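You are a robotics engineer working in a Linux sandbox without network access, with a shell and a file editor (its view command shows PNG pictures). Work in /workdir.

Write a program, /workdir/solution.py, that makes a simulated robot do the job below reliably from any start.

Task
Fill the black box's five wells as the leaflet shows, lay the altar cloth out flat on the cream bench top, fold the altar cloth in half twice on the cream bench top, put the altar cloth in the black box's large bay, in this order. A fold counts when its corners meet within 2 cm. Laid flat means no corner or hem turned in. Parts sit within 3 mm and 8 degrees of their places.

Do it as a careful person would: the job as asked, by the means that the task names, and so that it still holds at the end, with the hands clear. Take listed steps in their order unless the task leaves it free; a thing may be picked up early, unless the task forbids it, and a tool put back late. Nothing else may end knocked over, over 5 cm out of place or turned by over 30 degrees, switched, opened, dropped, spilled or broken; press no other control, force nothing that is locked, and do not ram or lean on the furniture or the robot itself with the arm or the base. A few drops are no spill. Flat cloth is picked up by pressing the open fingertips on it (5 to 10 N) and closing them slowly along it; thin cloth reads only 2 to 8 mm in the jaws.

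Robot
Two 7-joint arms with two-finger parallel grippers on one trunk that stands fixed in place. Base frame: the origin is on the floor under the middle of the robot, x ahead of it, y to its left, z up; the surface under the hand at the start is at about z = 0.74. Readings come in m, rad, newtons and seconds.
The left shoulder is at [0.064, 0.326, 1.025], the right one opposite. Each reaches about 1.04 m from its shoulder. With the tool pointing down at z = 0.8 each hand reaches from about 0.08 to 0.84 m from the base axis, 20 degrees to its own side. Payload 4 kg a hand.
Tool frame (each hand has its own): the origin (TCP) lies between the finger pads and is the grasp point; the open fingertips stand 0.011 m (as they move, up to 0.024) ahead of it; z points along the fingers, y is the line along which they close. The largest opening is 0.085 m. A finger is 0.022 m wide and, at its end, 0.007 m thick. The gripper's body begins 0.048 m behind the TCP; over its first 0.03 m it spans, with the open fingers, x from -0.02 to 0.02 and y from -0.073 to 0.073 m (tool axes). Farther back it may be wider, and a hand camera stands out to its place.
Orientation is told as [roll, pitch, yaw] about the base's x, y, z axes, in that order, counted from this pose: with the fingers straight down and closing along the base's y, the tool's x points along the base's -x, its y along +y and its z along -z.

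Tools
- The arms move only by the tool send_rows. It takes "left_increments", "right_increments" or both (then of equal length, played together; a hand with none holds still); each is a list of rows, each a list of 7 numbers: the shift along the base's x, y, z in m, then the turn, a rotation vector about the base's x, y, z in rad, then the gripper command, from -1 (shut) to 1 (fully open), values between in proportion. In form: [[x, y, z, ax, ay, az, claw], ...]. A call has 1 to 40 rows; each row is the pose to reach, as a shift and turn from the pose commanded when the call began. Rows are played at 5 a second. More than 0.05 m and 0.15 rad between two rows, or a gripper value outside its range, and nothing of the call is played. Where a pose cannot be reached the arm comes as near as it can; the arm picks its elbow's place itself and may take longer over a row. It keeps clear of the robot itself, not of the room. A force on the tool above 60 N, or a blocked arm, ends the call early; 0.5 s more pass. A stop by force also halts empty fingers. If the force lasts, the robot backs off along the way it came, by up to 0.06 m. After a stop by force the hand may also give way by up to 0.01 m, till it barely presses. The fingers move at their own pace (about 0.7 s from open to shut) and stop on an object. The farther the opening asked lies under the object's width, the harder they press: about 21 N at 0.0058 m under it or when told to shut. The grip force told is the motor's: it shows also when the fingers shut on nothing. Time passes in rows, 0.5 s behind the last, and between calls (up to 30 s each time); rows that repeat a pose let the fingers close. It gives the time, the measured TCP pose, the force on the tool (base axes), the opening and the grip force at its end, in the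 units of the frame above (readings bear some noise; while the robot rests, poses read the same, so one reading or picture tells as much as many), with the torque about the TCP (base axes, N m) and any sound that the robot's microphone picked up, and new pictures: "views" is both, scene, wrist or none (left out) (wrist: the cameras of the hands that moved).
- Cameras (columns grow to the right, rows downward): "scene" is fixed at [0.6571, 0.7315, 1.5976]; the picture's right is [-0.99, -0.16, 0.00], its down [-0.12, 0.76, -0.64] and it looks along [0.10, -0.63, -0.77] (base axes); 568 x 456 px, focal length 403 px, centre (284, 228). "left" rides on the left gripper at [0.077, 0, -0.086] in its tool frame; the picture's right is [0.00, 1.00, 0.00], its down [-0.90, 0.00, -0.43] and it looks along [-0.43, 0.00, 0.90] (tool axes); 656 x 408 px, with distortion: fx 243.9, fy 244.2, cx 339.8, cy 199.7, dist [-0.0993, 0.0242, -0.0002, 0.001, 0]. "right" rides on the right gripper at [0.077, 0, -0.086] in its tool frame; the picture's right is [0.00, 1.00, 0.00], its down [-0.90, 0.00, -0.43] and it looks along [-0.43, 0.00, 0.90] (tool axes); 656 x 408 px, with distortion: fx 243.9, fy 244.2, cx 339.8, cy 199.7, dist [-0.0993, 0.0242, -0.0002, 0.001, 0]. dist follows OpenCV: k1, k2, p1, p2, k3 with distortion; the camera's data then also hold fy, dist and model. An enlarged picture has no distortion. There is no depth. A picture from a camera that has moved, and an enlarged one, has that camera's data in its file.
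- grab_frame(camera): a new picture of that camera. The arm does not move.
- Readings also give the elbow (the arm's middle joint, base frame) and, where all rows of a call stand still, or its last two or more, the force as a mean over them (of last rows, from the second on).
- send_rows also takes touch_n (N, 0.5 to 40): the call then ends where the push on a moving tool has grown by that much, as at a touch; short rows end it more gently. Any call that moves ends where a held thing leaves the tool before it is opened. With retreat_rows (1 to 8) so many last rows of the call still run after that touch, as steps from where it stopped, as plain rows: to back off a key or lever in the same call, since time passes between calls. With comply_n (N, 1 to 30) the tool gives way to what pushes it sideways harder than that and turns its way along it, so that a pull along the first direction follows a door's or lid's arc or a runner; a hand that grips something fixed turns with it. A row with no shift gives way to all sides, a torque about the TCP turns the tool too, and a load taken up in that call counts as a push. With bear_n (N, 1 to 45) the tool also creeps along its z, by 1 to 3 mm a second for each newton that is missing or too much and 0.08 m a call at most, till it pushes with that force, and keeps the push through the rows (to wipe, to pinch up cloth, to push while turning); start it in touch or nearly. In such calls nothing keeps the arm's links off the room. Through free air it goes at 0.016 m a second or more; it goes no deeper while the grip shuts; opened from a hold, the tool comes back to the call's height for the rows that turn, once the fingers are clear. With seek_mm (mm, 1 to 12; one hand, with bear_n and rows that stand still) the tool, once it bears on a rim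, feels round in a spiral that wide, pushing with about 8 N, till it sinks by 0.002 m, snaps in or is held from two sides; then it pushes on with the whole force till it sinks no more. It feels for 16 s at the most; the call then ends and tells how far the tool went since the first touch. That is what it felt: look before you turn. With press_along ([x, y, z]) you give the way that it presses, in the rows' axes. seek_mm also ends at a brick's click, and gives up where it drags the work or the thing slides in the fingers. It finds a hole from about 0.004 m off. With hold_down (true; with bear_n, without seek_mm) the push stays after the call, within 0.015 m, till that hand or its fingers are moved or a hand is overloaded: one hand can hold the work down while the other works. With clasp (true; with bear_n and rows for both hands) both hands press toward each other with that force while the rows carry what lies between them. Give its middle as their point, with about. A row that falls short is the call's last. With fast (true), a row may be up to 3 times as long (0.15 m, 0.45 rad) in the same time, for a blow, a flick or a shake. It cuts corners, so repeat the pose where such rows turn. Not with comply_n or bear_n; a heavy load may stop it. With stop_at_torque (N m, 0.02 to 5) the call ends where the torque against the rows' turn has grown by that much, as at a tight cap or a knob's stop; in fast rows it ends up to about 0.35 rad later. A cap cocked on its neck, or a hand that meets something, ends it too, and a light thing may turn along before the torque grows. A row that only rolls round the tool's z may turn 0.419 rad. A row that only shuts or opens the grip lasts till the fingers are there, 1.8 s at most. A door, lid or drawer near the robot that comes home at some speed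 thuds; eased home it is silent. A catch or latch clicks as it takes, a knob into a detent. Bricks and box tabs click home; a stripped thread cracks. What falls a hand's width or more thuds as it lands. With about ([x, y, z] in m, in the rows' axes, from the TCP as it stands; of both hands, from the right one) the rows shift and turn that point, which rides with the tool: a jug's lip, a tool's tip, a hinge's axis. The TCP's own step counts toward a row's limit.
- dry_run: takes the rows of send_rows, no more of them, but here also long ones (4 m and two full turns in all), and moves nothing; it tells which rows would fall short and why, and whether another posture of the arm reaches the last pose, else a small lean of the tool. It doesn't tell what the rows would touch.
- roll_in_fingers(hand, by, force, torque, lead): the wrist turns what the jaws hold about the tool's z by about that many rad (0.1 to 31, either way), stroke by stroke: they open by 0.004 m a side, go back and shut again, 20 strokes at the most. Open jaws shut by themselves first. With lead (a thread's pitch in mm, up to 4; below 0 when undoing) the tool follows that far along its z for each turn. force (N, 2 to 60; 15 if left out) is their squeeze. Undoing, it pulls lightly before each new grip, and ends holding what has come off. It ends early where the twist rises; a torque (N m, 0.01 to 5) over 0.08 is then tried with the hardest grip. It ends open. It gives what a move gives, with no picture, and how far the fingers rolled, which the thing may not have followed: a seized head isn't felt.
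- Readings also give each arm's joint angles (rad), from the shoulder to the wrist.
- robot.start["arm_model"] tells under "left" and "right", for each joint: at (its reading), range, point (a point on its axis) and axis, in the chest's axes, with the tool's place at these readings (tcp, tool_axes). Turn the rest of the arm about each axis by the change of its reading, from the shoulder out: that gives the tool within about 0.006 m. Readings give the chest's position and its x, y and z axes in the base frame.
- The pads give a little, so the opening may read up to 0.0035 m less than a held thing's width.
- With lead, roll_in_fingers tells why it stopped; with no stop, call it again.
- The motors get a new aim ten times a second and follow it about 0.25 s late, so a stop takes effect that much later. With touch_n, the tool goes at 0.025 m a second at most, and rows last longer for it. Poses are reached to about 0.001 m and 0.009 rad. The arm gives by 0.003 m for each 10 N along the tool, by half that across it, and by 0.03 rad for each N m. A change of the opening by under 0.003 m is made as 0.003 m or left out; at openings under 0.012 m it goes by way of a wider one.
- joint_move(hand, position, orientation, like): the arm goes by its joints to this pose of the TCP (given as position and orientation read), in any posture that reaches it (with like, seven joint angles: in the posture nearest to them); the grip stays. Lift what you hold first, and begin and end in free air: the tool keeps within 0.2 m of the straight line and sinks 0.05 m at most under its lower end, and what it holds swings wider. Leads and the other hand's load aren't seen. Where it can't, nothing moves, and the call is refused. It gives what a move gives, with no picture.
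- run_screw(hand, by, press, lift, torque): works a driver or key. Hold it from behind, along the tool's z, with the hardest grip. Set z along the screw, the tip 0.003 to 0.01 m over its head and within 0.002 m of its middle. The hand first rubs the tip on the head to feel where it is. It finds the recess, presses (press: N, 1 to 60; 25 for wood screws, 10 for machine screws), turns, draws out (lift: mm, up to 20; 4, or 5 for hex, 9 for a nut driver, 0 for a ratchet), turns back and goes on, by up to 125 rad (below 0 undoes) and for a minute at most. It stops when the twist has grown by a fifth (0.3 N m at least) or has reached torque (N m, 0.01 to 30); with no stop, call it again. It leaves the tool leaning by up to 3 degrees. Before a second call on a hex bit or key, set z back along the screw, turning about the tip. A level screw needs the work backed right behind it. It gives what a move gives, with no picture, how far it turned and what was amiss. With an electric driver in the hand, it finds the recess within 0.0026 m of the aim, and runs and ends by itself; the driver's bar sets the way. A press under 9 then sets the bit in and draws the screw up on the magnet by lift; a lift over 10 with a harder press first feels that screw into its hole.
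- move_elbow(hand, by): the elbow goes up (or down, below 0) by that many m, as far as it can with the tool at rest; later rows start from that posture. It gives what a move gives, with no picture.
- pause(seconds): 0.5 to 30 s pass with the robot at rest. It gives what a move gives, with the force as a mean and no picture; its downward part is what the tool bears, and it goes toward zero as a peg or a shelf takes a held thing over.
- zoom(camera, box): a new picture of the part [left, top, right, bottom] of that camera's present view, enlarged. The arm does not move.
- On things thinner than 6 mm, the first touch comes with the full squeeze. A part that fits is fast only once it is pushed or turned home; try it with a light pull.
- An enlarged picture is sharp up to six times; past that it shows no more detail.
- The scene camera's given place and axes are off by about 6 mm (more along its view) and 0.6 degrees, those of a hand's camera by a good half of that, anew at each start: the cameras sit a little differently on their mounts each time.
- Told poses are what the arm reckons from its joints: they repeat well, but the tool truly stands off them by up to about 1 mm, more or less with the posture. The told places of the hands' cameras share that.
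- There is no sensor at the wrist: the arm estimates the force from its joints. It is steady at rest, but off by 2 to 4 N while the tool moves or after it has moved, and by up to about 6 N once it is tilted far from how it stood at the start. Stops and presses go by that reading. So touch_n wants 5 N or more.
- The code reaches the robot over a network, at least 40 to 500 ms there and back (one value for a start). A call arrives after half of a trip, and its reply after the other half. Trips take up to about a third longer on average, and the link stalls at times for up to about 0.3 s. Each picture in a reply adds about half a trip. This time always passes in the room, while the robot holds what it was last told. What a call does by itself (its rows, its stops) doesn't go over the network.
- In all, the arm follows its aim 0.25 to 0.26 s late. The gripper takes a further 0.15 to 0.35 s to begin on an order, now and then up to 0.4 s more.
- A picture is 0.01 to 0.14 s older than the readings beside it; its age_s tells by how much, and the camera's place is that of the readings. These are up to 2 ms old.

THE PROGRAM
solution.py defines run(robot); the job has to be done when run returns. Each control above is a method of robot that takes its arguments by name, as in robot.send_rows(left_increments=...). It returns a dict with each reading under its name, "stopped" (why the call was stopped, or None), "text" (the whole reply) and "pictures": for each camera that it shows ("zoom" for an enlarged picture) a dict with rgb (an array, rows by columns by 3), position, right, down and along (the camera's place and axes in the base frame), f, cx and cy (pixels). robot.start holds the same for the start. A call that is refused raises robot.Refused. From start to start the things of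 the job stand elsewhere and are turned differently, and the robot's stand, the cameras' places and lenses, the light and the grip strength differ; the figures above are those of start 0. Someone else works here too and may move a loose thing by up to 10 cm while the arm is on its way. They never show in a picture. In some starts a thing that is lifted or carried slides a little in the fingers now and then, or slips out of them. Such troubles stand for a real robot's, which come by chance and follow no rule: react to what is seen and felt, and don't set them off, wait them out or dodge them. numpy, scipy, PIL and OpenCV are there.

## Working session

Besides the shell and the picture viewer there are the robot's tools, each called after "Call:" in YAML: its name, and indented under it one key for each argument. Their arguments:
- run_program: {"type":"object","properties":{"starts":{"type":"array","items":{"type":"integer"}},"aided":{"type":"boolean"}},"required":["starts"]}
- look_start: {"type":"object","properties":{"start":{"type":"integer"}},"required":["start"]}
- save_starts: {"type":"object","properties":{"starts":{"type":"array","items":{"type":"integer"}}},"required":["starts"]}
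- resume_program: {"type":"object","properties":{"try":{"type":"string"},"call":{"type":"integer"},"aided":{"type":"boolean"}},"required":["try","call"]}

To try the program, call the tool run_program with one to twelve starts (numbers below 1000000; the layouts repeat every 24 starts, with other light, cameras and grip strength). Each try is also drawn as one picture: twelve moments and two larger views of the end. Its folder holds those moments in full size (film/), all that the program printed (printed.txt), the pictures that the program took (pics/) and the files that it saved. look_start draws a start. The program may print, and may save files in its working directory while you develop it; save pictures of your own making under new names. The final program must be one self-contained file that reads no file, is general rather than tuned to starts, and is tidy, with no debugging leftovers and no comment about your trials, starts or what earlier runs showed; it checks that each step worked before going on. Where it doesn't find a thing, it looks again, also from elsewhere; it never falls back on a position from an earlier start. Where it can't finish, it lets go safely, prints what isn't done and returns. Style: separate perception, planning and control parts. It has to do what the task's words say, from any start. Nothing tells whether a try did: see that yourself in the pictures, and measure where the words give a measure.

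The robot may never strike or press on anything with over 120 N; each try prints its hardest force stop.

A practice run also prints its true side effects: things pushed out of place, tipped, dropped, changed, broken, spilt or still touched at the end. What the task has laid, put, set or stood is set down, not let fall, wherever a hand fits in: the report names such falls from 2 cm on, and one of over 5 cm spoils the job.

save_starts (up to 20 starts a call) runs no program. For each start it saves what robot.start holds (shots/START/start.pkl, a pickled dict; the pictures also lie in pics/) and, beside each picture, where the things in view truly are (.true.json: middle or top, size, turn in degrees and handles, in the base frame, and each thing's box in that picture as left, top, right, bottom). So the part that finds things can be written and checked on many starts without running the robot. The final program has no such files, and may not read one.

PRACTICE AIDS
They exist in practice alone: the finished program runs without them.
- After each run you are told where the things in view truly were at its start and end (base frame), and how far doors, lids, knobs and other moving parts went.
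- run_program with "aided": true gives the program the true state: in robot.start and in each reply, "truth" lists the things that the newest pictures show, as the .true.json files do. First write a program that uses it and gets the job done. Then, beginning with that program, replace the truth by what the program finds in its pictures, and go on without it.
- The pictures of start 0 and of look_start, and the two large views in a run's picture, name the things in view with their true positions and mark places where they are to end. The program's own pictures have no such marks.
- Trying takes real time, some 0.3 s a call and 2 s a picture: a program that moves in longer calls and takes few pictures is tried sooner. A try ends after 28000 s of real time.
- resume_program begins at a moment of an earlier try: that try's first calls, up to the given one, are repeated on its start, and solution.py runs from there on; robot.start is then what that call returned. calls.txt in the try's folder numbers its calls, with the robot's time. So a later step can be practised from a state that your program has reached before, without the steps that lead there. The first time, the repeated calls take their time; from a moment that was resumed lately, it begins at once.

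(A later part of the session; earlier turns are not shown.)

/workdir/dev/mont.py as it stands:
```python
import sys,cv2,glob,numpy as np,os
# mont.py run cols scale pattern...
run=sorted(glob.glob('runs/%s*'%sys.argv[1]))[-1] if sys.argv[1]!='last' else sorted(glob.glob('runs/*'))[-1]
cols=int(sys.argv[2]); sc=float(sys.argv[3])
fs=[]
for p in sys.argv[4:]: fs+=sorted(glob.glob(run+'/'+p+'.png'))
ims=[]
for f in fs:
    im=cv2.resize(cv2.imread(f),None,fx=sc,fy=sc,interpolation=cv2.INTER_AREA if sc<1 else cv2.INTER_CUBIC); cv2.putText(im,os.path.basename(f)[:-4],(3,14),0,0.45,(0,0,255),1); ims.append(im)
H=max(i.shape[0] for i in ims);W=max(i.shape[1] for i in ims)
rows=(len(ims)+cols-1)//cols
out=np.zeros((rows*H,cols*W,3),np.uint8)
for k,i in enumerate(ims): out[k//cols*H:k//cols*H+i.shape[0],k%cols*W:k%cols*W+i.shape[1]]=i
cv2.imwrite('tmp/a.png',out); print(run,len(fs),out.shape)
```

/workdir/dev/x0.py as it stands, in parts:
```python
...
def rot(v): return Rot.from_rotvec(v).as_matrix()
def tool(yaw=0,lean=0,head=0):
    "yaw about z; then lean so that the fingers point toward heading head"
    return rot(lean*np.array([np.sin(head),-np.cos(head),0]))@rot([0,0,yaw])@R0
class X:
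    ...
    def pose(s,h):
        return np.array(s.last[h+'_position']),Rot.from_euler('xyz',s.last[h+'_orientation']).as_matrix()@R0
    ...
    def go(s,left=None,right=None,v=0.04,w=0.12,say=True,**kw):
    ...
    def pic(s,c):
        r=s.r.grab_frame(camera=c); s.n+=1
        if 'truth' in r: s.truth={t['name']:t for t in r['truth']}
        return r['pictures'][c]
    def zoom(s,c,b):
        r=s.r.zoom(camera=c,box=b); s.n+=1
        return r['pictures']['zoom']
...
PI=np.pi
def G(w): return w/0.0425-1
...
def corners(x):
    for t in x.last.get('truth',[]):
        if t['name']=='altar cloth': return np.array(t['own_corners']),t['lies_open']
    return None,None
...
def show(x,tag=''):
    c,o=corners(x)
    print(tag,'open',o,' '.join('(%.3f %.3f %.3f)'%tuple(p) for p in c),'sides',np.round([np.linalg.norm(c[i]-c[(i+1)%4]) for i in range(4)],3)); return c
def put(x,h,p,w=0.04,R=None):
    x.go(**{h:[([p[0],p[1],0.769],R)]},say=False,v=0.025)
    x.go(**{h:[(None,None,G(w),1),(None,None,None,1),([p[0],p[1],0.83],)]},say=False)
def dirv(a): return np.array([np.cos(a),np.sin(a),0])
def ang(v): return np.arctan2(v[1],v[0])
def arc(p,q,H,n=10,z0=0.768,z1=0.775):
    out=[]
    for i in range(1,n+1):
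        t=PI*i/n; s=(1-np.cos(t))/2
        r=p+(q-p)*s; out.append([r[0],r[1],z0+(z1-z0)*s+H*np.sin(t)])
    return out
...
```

View /workdir/tmp/a.png

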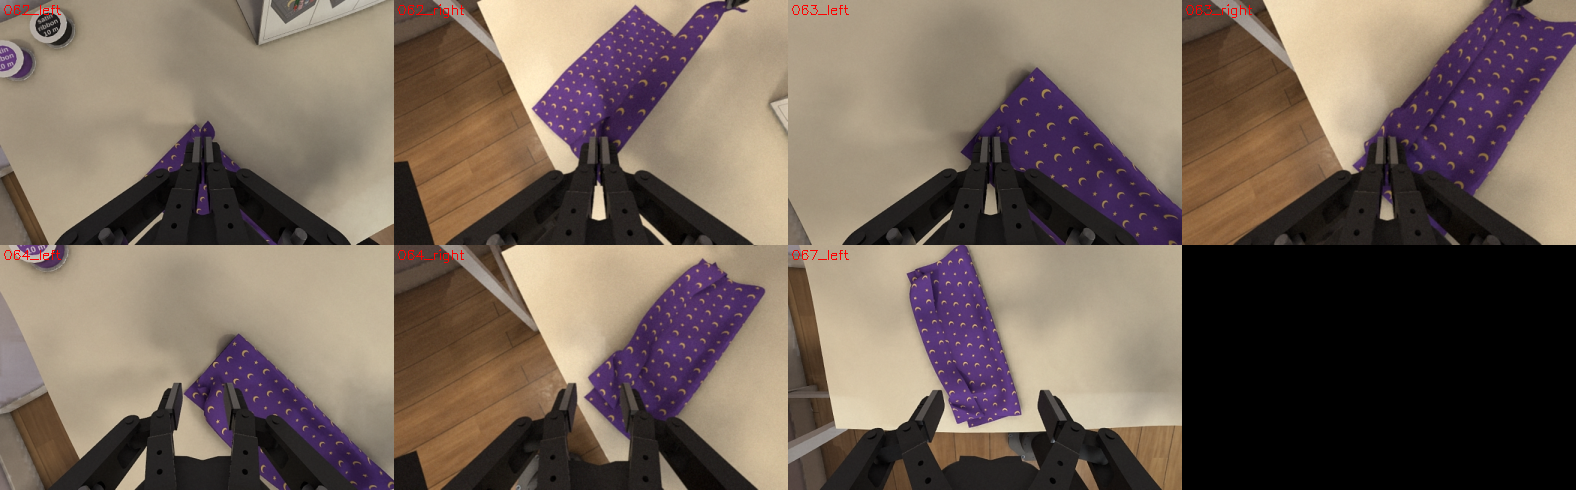

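```bash
cd /workdir; cat >> dev/x0.py <<'E'
def project(pic,P):
    d=np.array(P)-pic['position']; z=d@pic['along']
    return np.array([pic['cx']+pic['f']*(d@pic['right'])/z,pic['cy']+pic['f']*(d@pic['down'])/z])
def camof(x,h):
    p,R=x.pose(h)
    return dict(position=p+R@[0.077,0,-0.086],right=R@[0,1,0],down=R@[-0.9025,0,-0.4307],along=R@[-0.4307,0,0.9025],f=243.9,cx=339.8,cy=199.7)
def peek(x,h,P,half=55):
    u,v=project(camof(x,h),P); u=np.clip(u,half+1,655-half); v=np.clip(v,half*0.62+1,407-half*0.62)
    return x.zoom(h,[int(u-half),int(v-half*0.62),int(u+half),int(v+half*0.62)])
E
cat > dev/e7.py <<'E'
def run(robot):
    x=X(robot); x.pic('left'); c=show(x,'start')
    a=ang(c[3]-c[2])
    x.go(left=[([0.75,0.3,0.88],tool(PI+a,0.4,a))],right=[([0.72,-0.0,0.80],tool(PI+0.7,1.0,0.7),1)],say=False)
    for (w,din,side,lean,f) in [(0.03,0.010,0.015,0.4,7),(0.04,0.015,0.015,0.4,7),(0.022,0.008,0.015,0.4,7),(0.03,0.018,0.02,0.4,7),(0.04,0.008,0.02,0.4,7)]:
        c,_=corners(x); e=c[2]-c[3]; e[2]=0; e/=np.linalg.norm(e); d=np.array([e[1],-e[0],0]); a=ang(-e)
        p=c[3]+d*din+e*side; R=tool(PI+a,lean,a); h='left'
        x.go(left=[([p[0],p[1],0.79],R,G(w)),([p[0],p[1],0.774],)],say=False)
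        x.go(left=[([p[0],p[1],0.755],None,None,3)],touch_n=5,say=False); z=x.last[h+'_position'][2]; t=x.last['time_s']
        x.go(left=[(None,None,None,1),(None,None,-1,3),(None,None,None,1)],bear_n=f,say=False)
        print('PINCH',w,din,side,lean,'z',z,x.last[h+'_position'][2],'op',x.last[h+'_opening'],x.last[h+'_finger_force'],'dt %.1f'%(x.last['time_s']-t))
        x.go(left=[(x.pose(h)[0]+[0,0,0.03],)],say=False)
        c1,_=corners(x); q=x.pose(h)[0]; r=c1[3]-q
        print('   corner-tcp d %.3f e %.3f z %.3f'%(r@d,r@e,r[2]),'moved',np.round((c1-c)[:3,:2]*1000).tolist(),x.last[h+'_opening'])
        peek(x,'right',q-[0,0,0.03],45)
        x.go(left=[([p[0],p[1],0.769],)],say=False)
        x.go(left=[(None,None,G(w),1),(None,None,None,1),([p[0],p[1],0.81],)],say=False)
        c2=show(x,'   back')
E
cat dev/x0.py dev/e7.py > solution.py
```

```text
(no output)
```

Call:
resume_program:
  try: "007_start9"
  call: 33
  aided: true

```text
start 9: the program ran to its end; ended at 153 s after 37 calls; force stops 0; side effects: none; picture: runs/011_start9/film.png
truly, at the start (base frame, m): altar kit box middle [0.701, -0.363, 0.757], turned -89.0 degrees; votive candle middle [0.539, -0.362, 0.769], turned -97.0 degrees; moon oil bottle middle [0.569, -0.167, 0.779], turned -83.0 degrees; rose salt jar middle [0.67, -0.577, 0.771], turned -113.0 degrees; jade point middle [0.536, -0.31, 0.776], turned -61.0 degrees; incense tube middle [0.542, -0.476, 0.772], turned -73.0 degrees; altar cloth middle [0.677, 0.299, 0.761], its own corners [[0.578, 0.373, 0.742], [0.596, 0.225, 0.741], [0.648, 0.178, 0.741], [0.799, 0.33, 0.741]], 33% lying open; cream bench top top [0.85, 0.0, 0.74], turned 180.0 degrees; black box's large bay top [0.701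, -0.337, 0.744], turned -179.0 degrees
truly, at the end (base frame, m): altar kit box middle [0.701, -0.363, 0.757], turned -89.0 degrees; votive candle middle [0.539, -0.362, 0.769], turned -97.0 degrees; moon oil bottle middle [0.569, -0.167, 0.779], turned -83.0 degrees; rose salt jar middle [0.67, -0.577, 0.771], turned -113.0 degrees; jade point middle [0.536, -0.31, 0.776], turned -61.0 degrees; incense tube middle [0.542, -0.476, 0.772], turned -73.0 degrees; altar cloth middle [0.747, 0.263, 0.741], its own corners [[0.893, 0.429, 0.744], [0.582, 0.407, 0.741], [0.601, 0.095, 0.745], [0.912, 0.136, 0.741]], 99% lying open; cream bench top top [0.85, 0.0, 0.74], turned 180.0 degrees; leaflet middle [0.985, -0.051, 0.873], turned -98.0 degrees
start open 0.98 (0.772 0.518 0.744) (0.485 0.418 0.738) (0.560 0.125 0.746) (0.863 0.214 0.741) sides [0.304 0.303 0.316 0.317]
PINCH 0.03 0.01 0.015 0.4 z 0.7661 0.768 op 0.0099 0.1 dt 2.4
   corner-tcp d -0.012 e -0.013 z -0.057 moved [[12.0, -6.0], [4.0, 3.0], [6.0, -5.0]] 0.0
   back open 1.0 (0.784 0.512 0.744) (0.489 0.421 0.740) (0.566 0.120 0.745) (0.865 0.212 0.741) sides [0.309 0.311 0.313 0.311]
PINCH 0.04 0.015 0.015 0.4 z 0.7662 0.7671 op 0.0024 36.5 dt 7.6
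   corner-tcp d -0.001 e -0.013 z -0.025 moved [[26.0, -16.0], [21.0, -5.0], [15.0, -8.0]] 0.0024
   back open 0.99 (0.810 0.496 0.743) (0.510 0.416 0.741) (0.580 0.113 0.746) (0.882 0.197 0.741) sides [0.31  0.311 0.314 0.308]
PINCH 0.022 0.008 0.015 0.4 z 0.768 0.7678 op 0.0 8.2 dt 7.9
   corner-tcp d -0.034 e -0.020 z -0.051 moved [[28.0, -17.0], [24.0, 0.0], [9.0, -3.0]] 0.0
   back open 1.0 (0.839 0.477 0.743) (0.534 0.416 0.741) (0.588 0.110 0.746) (0.899 0.166 0.741) sides [0.311 0.311 0.316 0.317]
PINCH 0.03 0.018 0.02 0.4 z 0.7678 0.768 op 0.002 34.5 dt 2.7
   corner-tcp d -0.001 e -0.020 z -0.025 moved [[27.0, -18.0], [24.0, -9.0], [18.0, -12.0]] 0.0015
   back open 0.99 (0.865 0.460 0.744) (0.559 0.404 0.741) (0.613 0.095 0.745) (0.914 0.166 0.741) sides [0.311 0.314 0.309 0.298]
PINCH 0.04 0.008 0.02 0.4 z 0.7653 0.7678 op 0.0041 3.9 dt 7.7
   corner-tcp d -0.001 e -0.002 z -0.020 moved [[28.0, -30.0], [23.0, 3.0], [-12.0, 0.0]] 0.002
   back open 0.99 (0.893 0.429 0.744) (0.582 0.407 0.741) (0.601 0.095 0.745) (0.912 0.136 0.741) sides [0.312 0.313 0.314 0.294]
```

```bash
cd /workdir; python3 dev/mont.py last 3 0.7 'pics/*zoom'
```

```text
runs/011_start9 5 (576, 1377, 3)
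```

View /workdir/tmp/a.png

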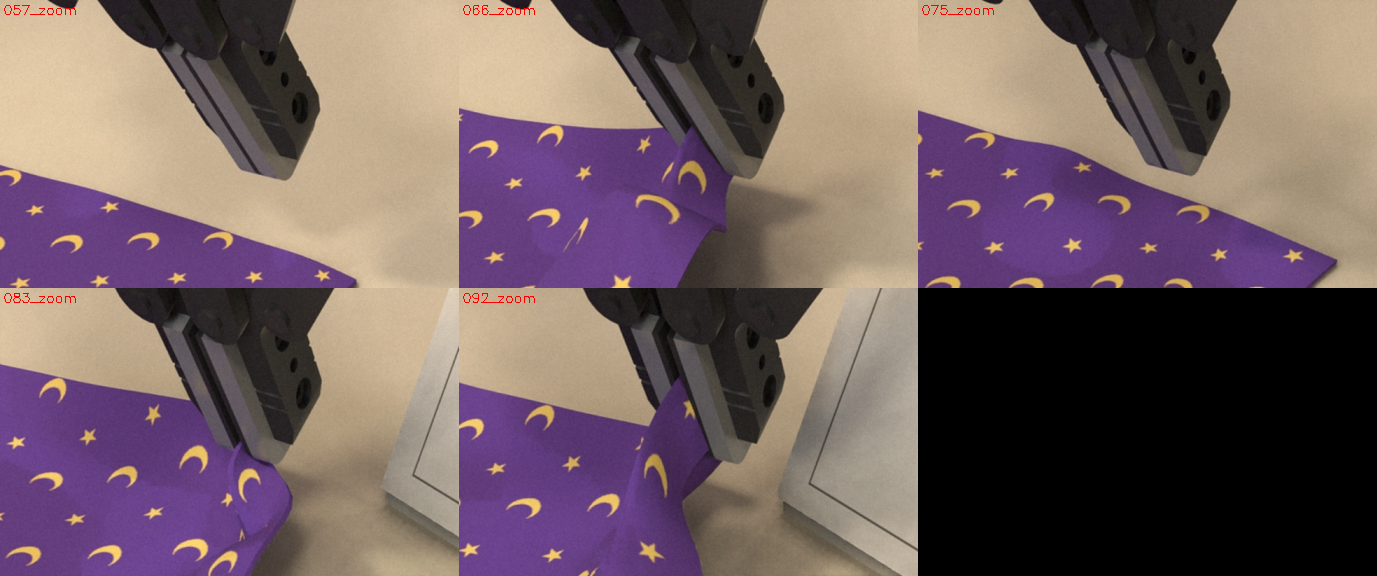

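```bash
cd /workdir; cat >> dev/x0.py <<'E'
def unit(v): v=np.array(v,float); v[2]=0; return v/np.linalg.norm(v)
def grabp(x,h,p,R,w=0.04,f=7,n=3,up=0.006):
    x.go(**{h:[([p[0],p[1],0.79],R,G(w)),([p[0],p[1],0.774],)]},say=False)
    x.go(**{h:[([p[0],p[1],0.755],None,None,3)]},touch_n=5,say=False); z=x.last[h+'_position'][2]; t=x.last['time_s']
    x.go(**{h:[(None,None,None,1),(None,None,-1,n),(None,None,None,1)]},bear_n=f,say=False)
    x.go(**{h:[(x.pose(h)[0]+[0,0,up],None,None,3)]},say=False)
    print('pinch',h,'touch z',z,'op',x.last[h+'_opening'],x.last[h+'_finger_force'],'dt %.1f'%(x.last['time_s']-t))
def rel(x,h,i,d,e):
    c,_=corners(x); r=c[i]-x.pose(h)[0]; return '%s corner-tcp d %.3f e %.3f z %.3f'%(h,r@d,r@e,r[2])
E
cat > dev/e8.py <<'E'
def run(robot):
    x=X(robot); x.pic('left'); c=show(x,'start')
    e=unit(c[3]-c[2]); d=np.array([-e[1],e[0],0]); a=ang(e)
    RL=tool(PI+a,0.45,a); RR=tool(PI+a,0.6,a)
    x.go(left=[([0.75,0.3,0.88],RL)],right=[([0.55,0.1,0.88],RR)],say=False)
    grabp(x,'left',c[3]+d*0.012-e*0.018,RL); c=show(x)
    grabp(x,'right',c[2]+d*0.012+e*0.018,RR); c=show(x)
    print(rel(x,'left',3,d,e),rel(x,'right',2,d,e))
    pl,pr=x.pose('left')[0],x.pose('right')[0]; span=np.linalg.norm((pl-pr)[:2]); print('span',span)
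    e2=unit(c[0]-c[1]); m=(c[0]+c[1])/2-d*0.02
    A=arc(pr,m-e2*span/2,0.10,12,0.772,0.78); B=arc(pl,m+e2*span/2,0.10,12,0.772,0.78)
    RR2=rot(0.25*e)@RR
    x.go(right=[(p,None,None,1) for p in A[:5]]+[(A[5],RR2,None,2)],left=[(p,None,None,1) for p in B[:5]]+[(B[5],None,None,2)]); c=show(x,'top')
    x.go(right=[(p,None,None,1) for p in A[6:]],left=[(p,None,None,1) for p in B[6:]],views='wrist'); show(x,'down')
    print(rel(x,'left',3,d,e),rel(x,'right',2,d,e))
    x.go(**{h:[(None,None,G(0.06),1),(None,None,None,2)] for h in('left','right')},say=False,views='wrist'); show(x,'opened')
    x.go(**{h:[(x.pose(h)[0]+[0,0,0.06],)] for h in('left','right')},say=False,views='wrist'); c=show(x,'released')
    print('miss',[np.round([(c[i]-c[j])@d,(c[i]-c[j])@e],3) for i,j in((3,0),(2,1))])
    x.go(right=[([0.45,-0.1,0.95],tool(PI+0.9,0.6,0.9),1)],left=[([0.62,0.35,0.90],tool(PI,0.3,0),1)],say=False); x.pic('left')
E
cat dev/x0.py dev/e8.py > solution.py
```

```text
(no output)
```

Call:
resume_program:
  try: "007_start9"
  call: 33
  aided: true

```text
start 9: the program ran to its end; ended at 113 s after 16 calls; force stops 0; side effects: none; picture: runs/012_start9/film.png
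truly, at the start (base frame, m): altar kit box middle [0.701, -0.363, 0.757], turned -89.0 degrees; votive candle middle [0.539, -0.362, 0.769], turned -97.0 degrees; moon oil bottle middle [0.569, -0.167, 0.779], turned -83.0 degrees; rose salt jar middle [0.67, -0.577, 0.771], turned -113.0 degrees; jade point middle [0.536, -0.31, 0.776], turned -61.0 degrees; incense tube middle [0.542, -0.476, 0.772], turned -73.0 degrees; altar cloth middle [0.677, 0.299, 0.761], its own corners [[0.578, 0.373, 0.742], [0.596, 0.225, 0.741], [0.648, 0.178, 0.741], [0.799, 0.33, 0.741]], 33% lying open; cream bench top top [0.85, 0.0, 0.74], turned 180.0 degrees; black box's large bay top [0.701, -0.337, 0.744], turned -179.0 degrees
truly, at the end (base frame, m): altar kit box middle [0.701, -0.363, 0.757], turned -89.0 degrees; moon oil bottle middle [0.569, -0.167, 0.779], turned -83.0 degrees; rose salt jar middle [0.67, -0.577, 0.771], turned -113.0 degrees; altar cloth middle [0.677, 0.306, 0.741], its own corners [[0.776, 0.508, 0.744], [0.486, 0.401, 0.739], [0.576, 0.109, 0.747], [0.867, 0.211, 0.741]], 98% lying open; cream bench top top [0.85, 0.0, 0.74], turned 180.0 degrees; black box's large bay top [0.701, -0.337, 0.744], turned -179.0 degrees
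start open 0.98 (0.772 0.518 0.744) (0.485 0.418 0.738) (0.560 0.125 0.746) (0.863 0.214 0.741) sides [0.304 0.303 0.316 0.317]
pinch left touch z 0.7669 op 0.0 30.0 dt 5.0
 open 0.99 (0.784 0.512 0.743) (0.489 0.418 0.741) (0.570 0.118 0.745) (0.863 0.213 0.741) sides [0.31  0.311 0.308 0.309]
pinch right touch z 0.7666 op 0.0 29.6 dt 4.8
 open 0.98 (0.776 0.508 0.744) (0.486 0.401 0.739) (0.575 0.110 0.747) (0.863 0.213 0.741) sides [0.309 0.304 0.306 0.308]
left corner-tcp d -0.013 e 0.015 z -0.027 right corner-tcp d -0.021 e -0.018 z -0.021
span 0.27344215110330017
#11 t=102.0 stop: None | l p[0.8047, 0.3509, 0.8741] o[0.003, 0.45, -2.855] F[0.2, -1.2, 0.8] op0.0000 ff30 | r p[0.547, 0.2619, 0.876] o[-0.295, 0.576, -3.024] F[-2.7, 1.3, 0.4] op0.0000 ff30
top open 0.98 (0.776 0.508 0.744) (0.486 0.401 0.739) (0.576 0.109 0.747) (0.867 0.211 0.741) sides [0.309 0.306 0.308 0.311]
#12 t=104.7 stop: None | l p[0.765, 0.4827, 0.7795] o[0.004, 0.449, -2.855] F[-0.2, 0.1, 0.1] op0.0000 ff30 | r p[0.5088, 0.3879, 0.7803] o[-0.298, 0.574, -3.023] F[-3.3, 0.0, 0.4] op0.0000 ff29
down open 0.98 (0.776 0.508 0.744) (0.486 0.401 0.739) (0.576 0.109 0.747) (0.867 0.211 0.741) sides [0.309 0.306 0.308 0.311]
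left corner-tcp d -0.289 e 0.021 z -0.038 right corner-tcp d -0.287 e -0.014 z -0.033
opened open 0.98 (0.776 0.508 0.744) (0.486 0.401 0.739) (0.576 0.109 0.747) (0.867 0.211 0.741) sides [0.309 0.306 0.308 0.311]
released open 0.98 (0.776 0.508 0.744) (0.486 0.401 0.739) (0.576 0.109 0.747) (0.867 0.211 0.741) sides [0.309 0.306 0.308 0.311]
miss [array([-0.311,  0.004]), array([-0.306,  0.004])]
```

```bash
cd /workdir; python3 dev/mont.py last 4 0.6 'pics/0[5-9]*'
```

```text
runs/012_start9 7 (490, 1576, 3)
```

View /workdir/tmp/a.png

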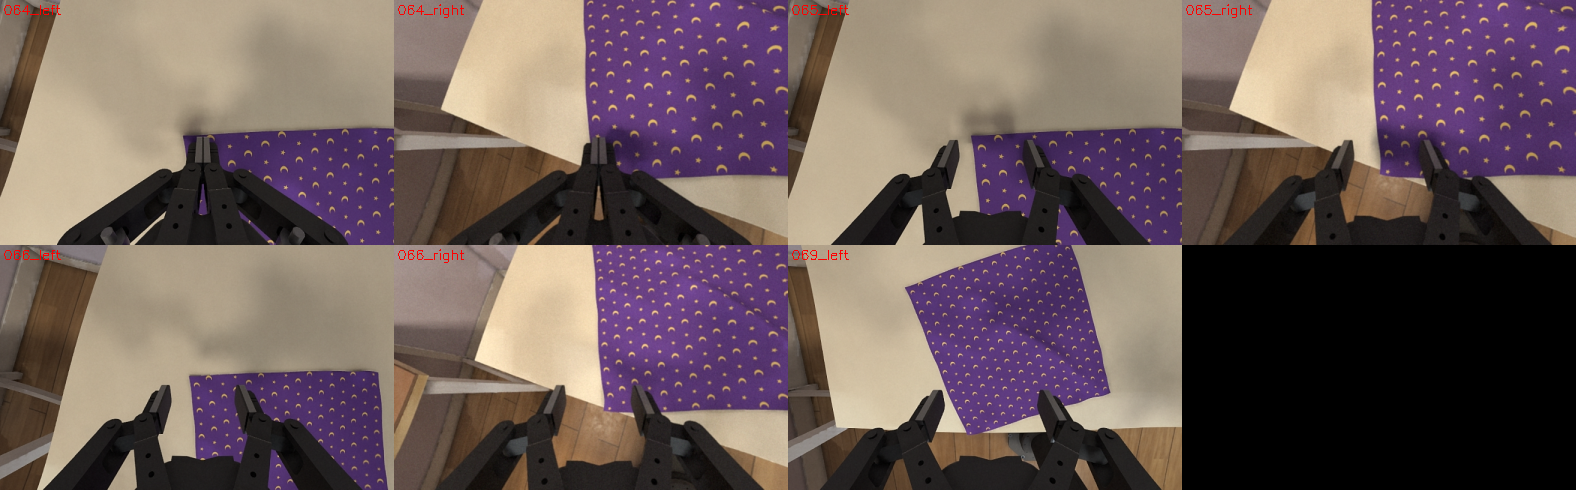

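```bash
cd /workdir; cat > dev/e9.py <<'E'
def raw(x,h,dz,g,n=1,**kw):
    x.last=x.r.send_rows(**{h+'_increments':[[0,0,dz,0,0,0,g]]*n},**kw); x.g[h]=g
def run(robot):
    x=X(robot); x.pic('left'); c=show(x,'start')
    a=ang(c[3]-c[2]); h='left'
    x.go(left=[([0.75,0.3,0.88],tool(PI+a,0.4,a))],say=False)
    for (w,din,side,lean,zp) in [(0.04,0.012,0.018,0.45,0.766),(0.04,0.012,0.018,0.45,0.763),(0.04,0.028,0.018,0.45,0.766)]:
        c,_=corners(x); e=c[2]-c[3]; e[2]=0; e/=np.linalg.norm(e); d=np.array([e[1],-e[0],0]); a=ang(-e)
        p=c[3]+d*din+e*side; R=tool(PI+a,lean,a)
        x.go(left=[([p[0],p[1],0.79],R,G(w)),([p[0],p[1],0.774],)],say=False)
        F0=np.array(x.last['left_contact_force'])
        def tr(tag):
            L=x.last; r=corners(x)[0][3]-c[3]
            print(tag,'t%.1f z%.4f Fz%.1f Fd%.1f Mx%.2f op%.4f ff%.0f corner d%.0f e%.0f z%.0f'%(L['time_s'],L['left_position'][2],L['left_contact_force'][2],np.dot(L['left_contact_force'],d),np.dot(L['left_moment'],e),L['left_opening'],L['left_finger_force'],1000*r@d,1000*r@e,1000*r[2]))
        print('PINCH',w,din,side,lean,zp); tr('above')
        z=0.774
        for z1 in (0.768,zp):
            raw(x,h,z1-z,G(w),2); z=z1; tr('z')
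        for ww in (0.03,0.02,0.012,0):
            raw(x,h,0,G(ww)); tr('w')
        raw(x,h,0.012,-1,2); tr('up')
        x.go(left=[([p[0],p[1],0.769],)],say=False)
        x.go(left=[(None,None,G(w),1),(None,None,None,1),([p[0],p[1],0.80],)],say=False)
E
cat dev/x0.py dev/e9.py > solution.py
```

```text
(no output)
```

Call:
resume_program:
  try: "007_start9"
  call: 33
  aided: true

```text
start 9: the program ran to its end; ended at 139 s after 32 calls; force stops 0; side effects: none; picture: runs/013_start9/film.png
truly, at the start (base frame, m): altar kit box middle [0.701, -0.363, 0.757], turned -89.0 degrees; votive candle middle [0.539, -0.362, 0.769], turned -97.0 degrees; moon oil bottle middle [0.569, -0.167, 0.779], turned -83.0 degrees; rose salt jar middle [0.67, -0.577, 0.771], turned -113.0 degrees; jade point middle [0.536, -0.31, 0.776], turned -61.0 degrees; incense tube middle [0.542, -0.476, 0.772], turned -73.0 degrees; altar cloth middle [0.677, 0.299, 0.761], its own corners [[0.578, 0.373, 0.742], [0.596, 0.225, 0.741], [0.648, 0.178, 0.741], [0.799, 0.33, 0.741]], 33% lying open; cream bench top top [0.85, 0.0, 0.74], turned 180.0 degrees; black box's large bay top [0.701, -0.337, 0.744], turned -179.0 degrees
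truly, at the end (base frame, m): altar kit box middle [0.701, -0.363, 0.757], turned -89.0 degrees; moon oil bottle middle [0.569, -0.167, 0.779], turned -83.0 degrees; rose salt jar middle [0.67, -0.577, 0.771], turned -113.0 degrees; incense tube middle [0.542, -0.476, 0.772], turned -73.0 degrees; altar cloth middle [0.702, 0.298, 0.741], its own corners [[0.821, 0.485, 0.744], [0.518, 0.415, 0.741], [0.585, 0.109, 0.745], [0.888, 0.193, 0.741]], 98% lying open; cream bench top top [0.85, 0.0, 0.74], turned 180.0 degrees; black box's large bay top [0.701, -0.337, 0.744], turned -179.0 degrees; leaflet middle [0.984, -0.05, 0.873], turned -98.0 degrees
start open 0.98 (0.772 0.518 0.744) (0.485 0.418 0.738) (0.560 0.125 0.746) (0.863 0.214 0.741) sides [0.304 0.303 0.316 0.317]
PINCH 0.04 0.012 0.018 0.45 0.766
above t82.6 z0.7738 Fz1.8 Fd-0.5 Mx0.06 op0.0400 ff0 corner d0 e0 z0
z t84.4 z0.7681 Fz0.4 Fd-0.8 Mx-0.02 op0.0400 ff0 corner d0 e0 z0
z t85.7 z0.7669 Fz2.2 Fd-0.8 Mx-0.04 op0.0400 ff1 corner d0 e0 z0
w t87.0 z0.7675 Fz3.1 Fd0.6 Mx0.06 op0.0300 ff1 corner d-3 e-0 z0
w t88.3 z0.7681 Fz4.2 Fd0.9 Mx0.03 op0.0204 ff1 corner d5 e1 z0
w t89.6 z0.7681 Fz3.6 Fd0.8 Mx0.23 op0.0108 ff2 corner d5 e1 z0
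w t91.6 z0.7680 Fz4.3 Fd1.0 Mx0.21 op0.0000 ff30 corner d-3 e2 z0
up t92.7 z0.7776 Fz0.4 Fd-0.2 Mx0.08 op0.0000 ff30 corner d-5 e2 z0
PINCH 0.04 0.012 0.018 0.45 0.763
above t96.8 z0.7739 Fz1.7 Fd0.6 Mx0.21 op0.0400 ff0 corner d0 e0 z0
z t97.9 z0.7674 Fz0.7 Fd0.0 Mx0.08 op0.0400 ff0 corner d0 e0 z0
z t99.0 z0.7667 Fz5.0 Fd0.3 Mx0.01 op0.0400 ff1 corner d-1 e-1 z0
w t100.3 z0.7672 Fz5.6 Fd0.5 Mx-0.16 op0.0304 ff1 corner d-1 e-1 z0
w t101.9 z0.7680 Fz5.3 Fd-1.1 Mx-0.21 op0.0183 ff1 corner d10 e3 z0
w t103.2 z0.7681 Fz6.0 Fd-0.6 Mx-0.19 op0.0116 ff2 corner d12 e3 z1
w t108.9 z0.7680 Fz6.3 Fd0.0 Mx-0.10 op0.0028 ff5 corner d12 e2 z11
up t110.0 z0.7746 Fz0.8 Fd0.3 Mx0.18 op0.0028 ff4 corner d12 e4 z18
PINCH 0.04 0.028 0.018 0.45 0.766
above t114.0 z0.7757 Fz1.1 Fd-0.2 Mx0.12 op0.0396 ff0 corner d0 e0 z0
z t115.2 z0.7696 Fz0.7 Fd0.7 Mx0.13 op0.0396 ff0 corner d-1 e-1 z0
z t116.3 z0.7673 Fz0.3 Fd0.5 Mx0.05 op0.0396 ff0 corner d-2 e-0 z0
w t122.0 z0.7678 Fz1.1 Fd1.1 Mx0.07 op0.0300 ff0 corner d-3 e-0 z0
w t123.3 z0.7686 Fz1.9 Fd0.6 Mx-0.03 op0.0200 ff0 corner d3 e-3 z0
w t129.1 z0.7685 Fz2.9 Fd1.0 Mx0.01 op0.0099 ff0 corner d7 e0 z0
w t134.8 z0.7686 Fz2.6 Fd0.8 Mx0.04 op0.0024 ff8 corner d3 e5 z0
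up t135.9 z0.7791 Fz0.7 Fd-0.4 Mx0.00 op0.0024 ff7 corner d2 e16 z0
```

```bash
cd /workdir; python3 -c "
import cv2,numpy as np
a=cv2.imread('runs/004_start9/pics/002_zoom.png')[150:408,130:470]
b=cv2.imread('runs/012_start9/pics/069_left.png')[0:330,170:560]
a=cv2.resize(a,None,fx=2.3,fy=2.3,interpolation=cv2.INTER_CUBIC); b=cv2.resize(b,(700,a.shape[0]),interpolation=cv2.INTER_CUBIC)
cv2.imwrite('tmp/a.png',np.hstack([a,b]))"
```

```text
(no output)
```

View /workdir/tmp/a.png

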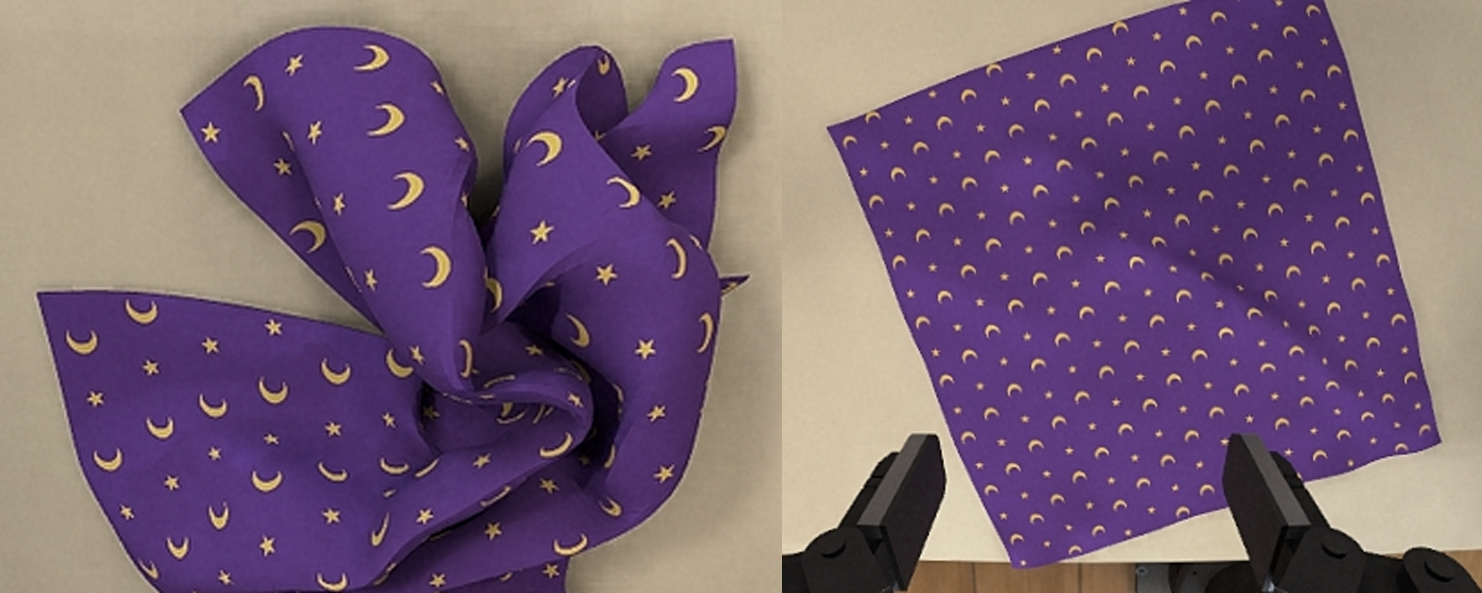

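```bash
cd /workdir; cat > dev/e10.py <<'E'
def pin(x,h,p,R,w,f,n):
    x.go(**{h:[([p[0],p[1],0.80],R,G(w)),([p[0],p[1],0.771],)]},say=False)
    x.go(**{h:[(None,None,None,2)]},bear_n=f,say=False); z=x.last[h+'_position'][2]; t=x.last['time_s']; F=x.last[h+'_contact_force'][2]
    x.go(**{h:[(None,None,None,1),(None,None,-1,n),(None,None,None,1)]},bear_n=f,say=False)
    dt=x.last['time_s']-t; op=x.last[h+'_opening']; ff=x.last[h+'_finger_force']
    x.go(**{h:[(x.pose(h)[0]+[0,0,0.02],None,None,2),(None,None,None,1)]},say=False)
    return dict(z=z,F=F,dt=round(dt,1),op0=op,ff0=ff,op=x.last[h+'_opening'],ff=x.last[h+'_finger_force'])
def run(robot):
    import json
    x=X(robot); h='left'; rng=np.random.default_rng(int(1e4*abs(sum(robot.start['left_position']))))
    x.go(left=[(None,tool(1.5)),(None,tool(PI))],w=0.14,say=False)
    c,_=corners(x); ctr0=np.array([0.69,c.mean(0)[1],0]); off=c[2]-[0.648,0.178,0.741]
    def pull(i,a,t):
        for k in range(3):
            c,_=corners(x); p=c[i]+dirv(a)*0.035
            R=tool(PI+a if np.cos(a)>-0.3 else a,0.2,a if np.cos(a)>-0.3 else a+PI)
            r=pin(x,h,p,R,0.045,9,3)
            if r['op']>0.001: break
        t=np.array(t)+off
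        x.go(left=[([(t[0]+p[0])/2,(t[1]+p[1])/2,0.82],),([t[0],t[1],0.785],)],v=0.025,say=False); put(x,h,t); return corners(x)[1]
    o=[pull(2,0.75,[0.62,0.05,0]),pull(0,-1.2,[0.76,0.47,0])]
    c,_=corners(x); a=ang(c[3]-c[1]); o.append(pull(1,a,(c[0]+c[2])/2-dirv(a)*0.18-off))
    log=open('log.jsonl','w'); print(o)
    for k in range(26):
        c,op=corners(x); ctr=c.mean(0)
        i=k%4 if k%8<4 else (k*3)%4
        # edges at this corner
        u,v=unit(c[(i+1)%4]-c[i]),unit(c[(i-1)%4]-c[i])
        d,e=(u,v) if abs(u[1])>abs(v[1]) else (v,u)
        e=unit(e-d*(e@d)); a=ang(e if e[0]>0 else -e)
        w=rng.choice([0.035,0.045,0.055]); o=rng.choice([-0.010,-0.004,0.002,0.008]); side=rng.choice([0.012,0.02,0.028]); f=rng.choice([6,9,13]); n=rng.choice([1,3,6])
        lean=rng.choice([0.35,0.6]) if c[i][0]>0.74 else rng.choice([0,0,0.3,0.6])
        if c[i][0]>0.83: lean=0.6
        p=c[i]+d*(o+w/2)+e*side
        r=pin(x,h,p,tool(PI+a,lean,a),float(w),float(f),int(n))
        c1,_=corners(x); q=c1[i]-x.pose(h)[0]
        r.update(i=i,w=float(w),o=float(o),side=float(side),f=float(f),n=int(n),lean=float(lean),out=bool(e[0]<0),open=op,cz=float(c[i][2]),cd=round(q@d,4),ce=round(q@e,4),cz1=round(q[2],4),moved=round(float(np.linalg.norm((c1-c)[(i+2)%4])),4),miss=round(float(np.linalg.norm((x.pose(h)[0]-p)[:2])),4))
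        log.write(json.dumps(r)+'\n'); log.flush()
        b=unit(c[i]-ctr); t=ctr0+b*0.221
        t=x.pose(h)[0]+(t-c1[i])*[1,1,0] if r['op']>0.001 else x.pose(h)[0]
        if (t-p)@b<0: t=t-b*((t-p)@b)
        x.go(left=[([t[0],t[1],0.78],),([t[0],t[1],0.770],),(None,None,G(w),1),([t[0],t[1],0.80],)],say=False)
E
cat dev/x0.py dev/e10.py > solution.py
```

```text
(no output)
```

Call:
run_program:
  starts: [9,12,18,19]
  aided: true

```text
start 9: the program ran to its end; ended at 407 s after 152 calls; force stops 0; side effects: none; picture: runs/014_start9/film.png
truly, at the start (base frame, m): altar kit box middle [0.701, -0.363, 0.757], turned -89.0 degrees; votive candle middle [0.539, -0.362, 0.769], turned -97.0 degrees; moon oil bottle middle [0.569, -0.167, 0.779], turned -83.0 degrees; rose salt jar middle [0.67, -0.577, 0.771], turned -113.0 degrees; jade point middle [0.536, -0.31, 0.776], turned -61.0 degrees; incense tube middle [0.542, -0.476, 0.772], turned -73.0 degrees; altar cloth middle [0.677, 0.299, 0.761], its own corners [[0.578, 0.373, 0.742], [0.596, 0.225, 0.741], [0.648, 0.178, 0.741], [0.799, 0.33, 0.741]], 33% lying open; cream bench top top [0.85, 0.0, 0.74], turned 180.0 degrees; black box's large bay top [0.701, -0.337, 0.744], turned -179.0 degrees
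truly, at the end (base frame, m): altar kit box middle [0.701, -0.363, 0.757], turned -89.0 degrees; votive candle middle [0.539, -0.362, 0.769], turned -97.0 degrees; moon oil bottle middle [0.569, -0.167, 0.779], turned -83.0 degrees; rose salt jar middle [0.67, -0.577, 0.771], turned -113.0 degrees; jade point middle [0.536, -0.31, 0.776], turned -61.0 degrees; incense tube middle [0.542, -0.476, 0.772], turned -73.0 degrees; altar cloth middle [0.77, 0.268, 0.744], its own corners [[0.924, 0.204, 0.747], [0.904, 0.408, 0.741], [0.611, 0.409, 0.742], [0.651, 0.106, 0.741]], 84% lying open; cream bench top top [0.85, 0.0, 0.74], turned 180.0 degrees; black box's large bay top [0.701, -0.337, 0.744], turned -179.0 degrees; ribbon spool middle [1.14, 0.5, 0.75], turned -92.0 degrees; ribbon spool middle [1.12, 0.6, 0.75], turned -97.0 degrees; leaflet middle [0.984, -0.05, 0.873], turned -98.0 degrees
[0.57, 0.41, 0.47]

start 12: the program ran to its end; ended at 357 s after 152 calls; force stops 0; side effects: none; picture: runs/014_start12/film.png
truly, at the start (base frame, m): altar kit box middle [0.708, -0.308, 0.757], turned -96.0 degrees; votive candle middle [0.548, -0.38, 0.769], turned -100.0 degrees; moon oil bottle middle [0.54, -0.161, 0.779], turned -94.0 degrees; rose salt jar middle [0.545, -0.505, 0.771], turned -97.0 degrees; jade point middle [0.548, -0.328, 0.776], turned -66.0 degrees; incense tube middle [0.619, -0.515, 0.772], turned -119.0 degrees; altar cloth middle [0.677, 0.299, 0.761], its own corners [[0.578, 0.373, 0.742], [0.596, 0.225, 0.741], [0.648, 0.178, 0.741], [0.799, 0.33, 0.741]], 33% lying open; cream bench top top [0.85, 0.0, 0.74], turned 180.0 degrees; black box's large bay top [0.711, -0.282, 0.744], turned 174.0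 degrees
truly, at the end (base frame, m): altar kit box middle [0.708, -0.308, 0.757], turned -96.0 degrees; votive candle middle [0.548, -0.38, 0.769], turned -100.0 degrees; moon oil bottle middle [0.54, -0.161, 0.779], turned -94.0 degrees; rose salt jar middle [0.545, -0.505, 0.771], turned -97.0 degrees; jade point middle [0.548, -0.328, 0.776], turned -66.0 degrees; incense tube middle [0.619, -0.515, 0.772], turned -119.0 degrees; altar cloth middle [0.689, 0.33, 0.742], its own corners [[0.86, 0.465, 0.741], [0.556, 0.479, 0.745], [0.514, 0.195, 0.741], [0.829, 0.158, 0.741]], 99% lying open; cream bench top top [0.85, 0.0, 0.74], turned 180.0 degrees; black box's large bay top [0.711, -0.282, 0.744], turned 174.0 degrees
[0.57, 0.6, 0.94]

start 18: the program ran to its end; ended at 385 s after 152 calls; force stops 1, the hardest at 60 N; side effects: none; picture: runs/014_start18/film.png
truly, at the start (base frame, m): altar kit box middle [0.697, -0.356, 0.757], turned -89.0 degrees; votive candle middle [0.549, -0.37, 0.769], turned -88.0 degrees; moon oil bottle middle [0.559, -0.249, 0.779], turned -94.0 degrees; rose salt jar middle [0.642, -0.544, 0.771], turned -111.0 degrees; jade point middle [0.553, -0.32, 0.776], turned -73.0 degrees; incense tube middle [0.53, -0.446, 0.772], turned -58.0 degrees; altar cloth middle [0.677, 0.299, 0.761], its own corners [[0.578, 0.373, 0.742], [0.596, 0.225, 0.741], [0.648, 0.178, 0.741], [0.799, 0.33, 0.741]], 33% lying open; cream bench top top [0.85, 0.0, 0.74], turned 180.0 degrees; black box's large bay top [0.697, -0.33, 0.744], turned -179.0 degrees
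truly, at the end (base frame, m): altar kit box middle [0.697, -0.356, 0.757], turned -89.0 degrees; votive candle middle [0.549, -0.37, 0.769], turned -88.0 degrees; moon oil bottle middle [0.559, -0.249, 0.779], turned -94.0 degrees; rose salt jar middle [0.642, -0.544, 0.771], turned -111.0 degrees; jade point middle [0.553, -0.32, 0.776], turned -73.0 degrees; incense tube middle [0.53, -0.446, 0.772], turned -58.0 degrees; altar cloth middle [0.711, 0.326, 0.742], its own corners [[0.909, 0.42, 0.741], [0.622, 0.515, 0.741], [0.514, 0.243, 0.748], [0.804, 0.129, 0.741]], 98% lying open; cream bench top top [0.85, 0.0, 0.74], turned 180.0 degrees; black box's large bay top [0.697, -0.33, 0.744], turned -179.0 degrees
[0.57, 0.45, 0.53]

start 19: the program ran to its end; ended at 377 s after 152 calls; force stops 0; side effects: none; picture: runs/014_start19/film.png
truly, at the start (base frame, m): altar kit box middle [0.701, -0.386, 0.757], turned -84.0 degrees; votive candle middle [0.54, -0.383, 0.769], turned -107.0 degrees; moon oil bottle middle [0.603, -0.153, 0.779], turned -57.0 degrees; rose salt jar middle [0.532, -0.523, 0.771], turned -93.0 degrees; jade point middle [0.549, -0.309, 0.776], turned -73.0 degrees; incense tube middle [0.522, -0.435, 0.772], turned -96.0 degrees; altar cloth middle [0.677, 0.299, 0.761], its own corners [[0.578, 0.373, 0.742], [0.596, 0.226, 0.741], [0.648, 0.178, 0.741], [0.799, 0.33, 0.741]], 33% lying open; cream bench top top [0.85, 0.0, 0.74], turned -180.0 degrees; black box's large bay top [0.698, -0.36, 0.744], turned -174.0 degrees
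truly, at the end (base frame, m): altar kit box middle [0.701, -0.386, 0.757], turned -84.0 degrees; votive candle middle [0.54, -0.383, 0.769], turned -107.0 degrees; moon oil bottle middle [0.603, -0.153, 0.779], turned -57.0 degrees; rose salt jar middle [0.532, -0.523, 0.771], turned -93.0 degrees; jade point middle [0.549, -0.309, 0.776], turned -73.0 degrees; incense tube middle [0.522, -0.435, 0.772], turned -96.0 degrees; altar cloth middle [0.641, 0.327, 0.742], its own corners [[0.74, 0.522, 0.741], [0.451, 0.419, 0.736], [0.536, 0.138, 0.747], [0.835, 0.226, 0.741]], 98% lying open; cream bench top top [0.85, 0.0, 0.74], turned -180.0 degrees; black box's large bay top [0.698, -0.36, 0.744], turned -174.0 degrees
[0.57, 0.42, 0.57]
```

```bash
cd /workdir; ls -d runs/* | tail -4; ls runs/*/log.jsonl; ls -la --time-style=full-iso runs/*/film.png | tail -4
```

```text
runs/014_start12
runs/014_start18
runs/014_start19
runs/014_start9
runs/014_start12/log.jsonl
runs/014_start18/log.jsonl
runs/014_start19/log.jsonl
runs/014_start9/log.jsonl
-rw-r--r-- 1 agent agent 1366075 1970-01-01 00:00:00.000000000 +0000 runs/014_start12/film.png
-rw-r--r-- 1 agent agent 1364602 1970-01-01 00:00:00.000000000 +0000 runs/014_start18/film.png
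-rw-r--r-- 1 agent agent 1384031 1970-01-01 00:00:00.000000000 +0000 runs/014_start19/film.png
-rw-r--r-- 1 agent agent 1452869 1970-01-01 00:00:00.000000000 +0000 runs/014_start9/film.png
```

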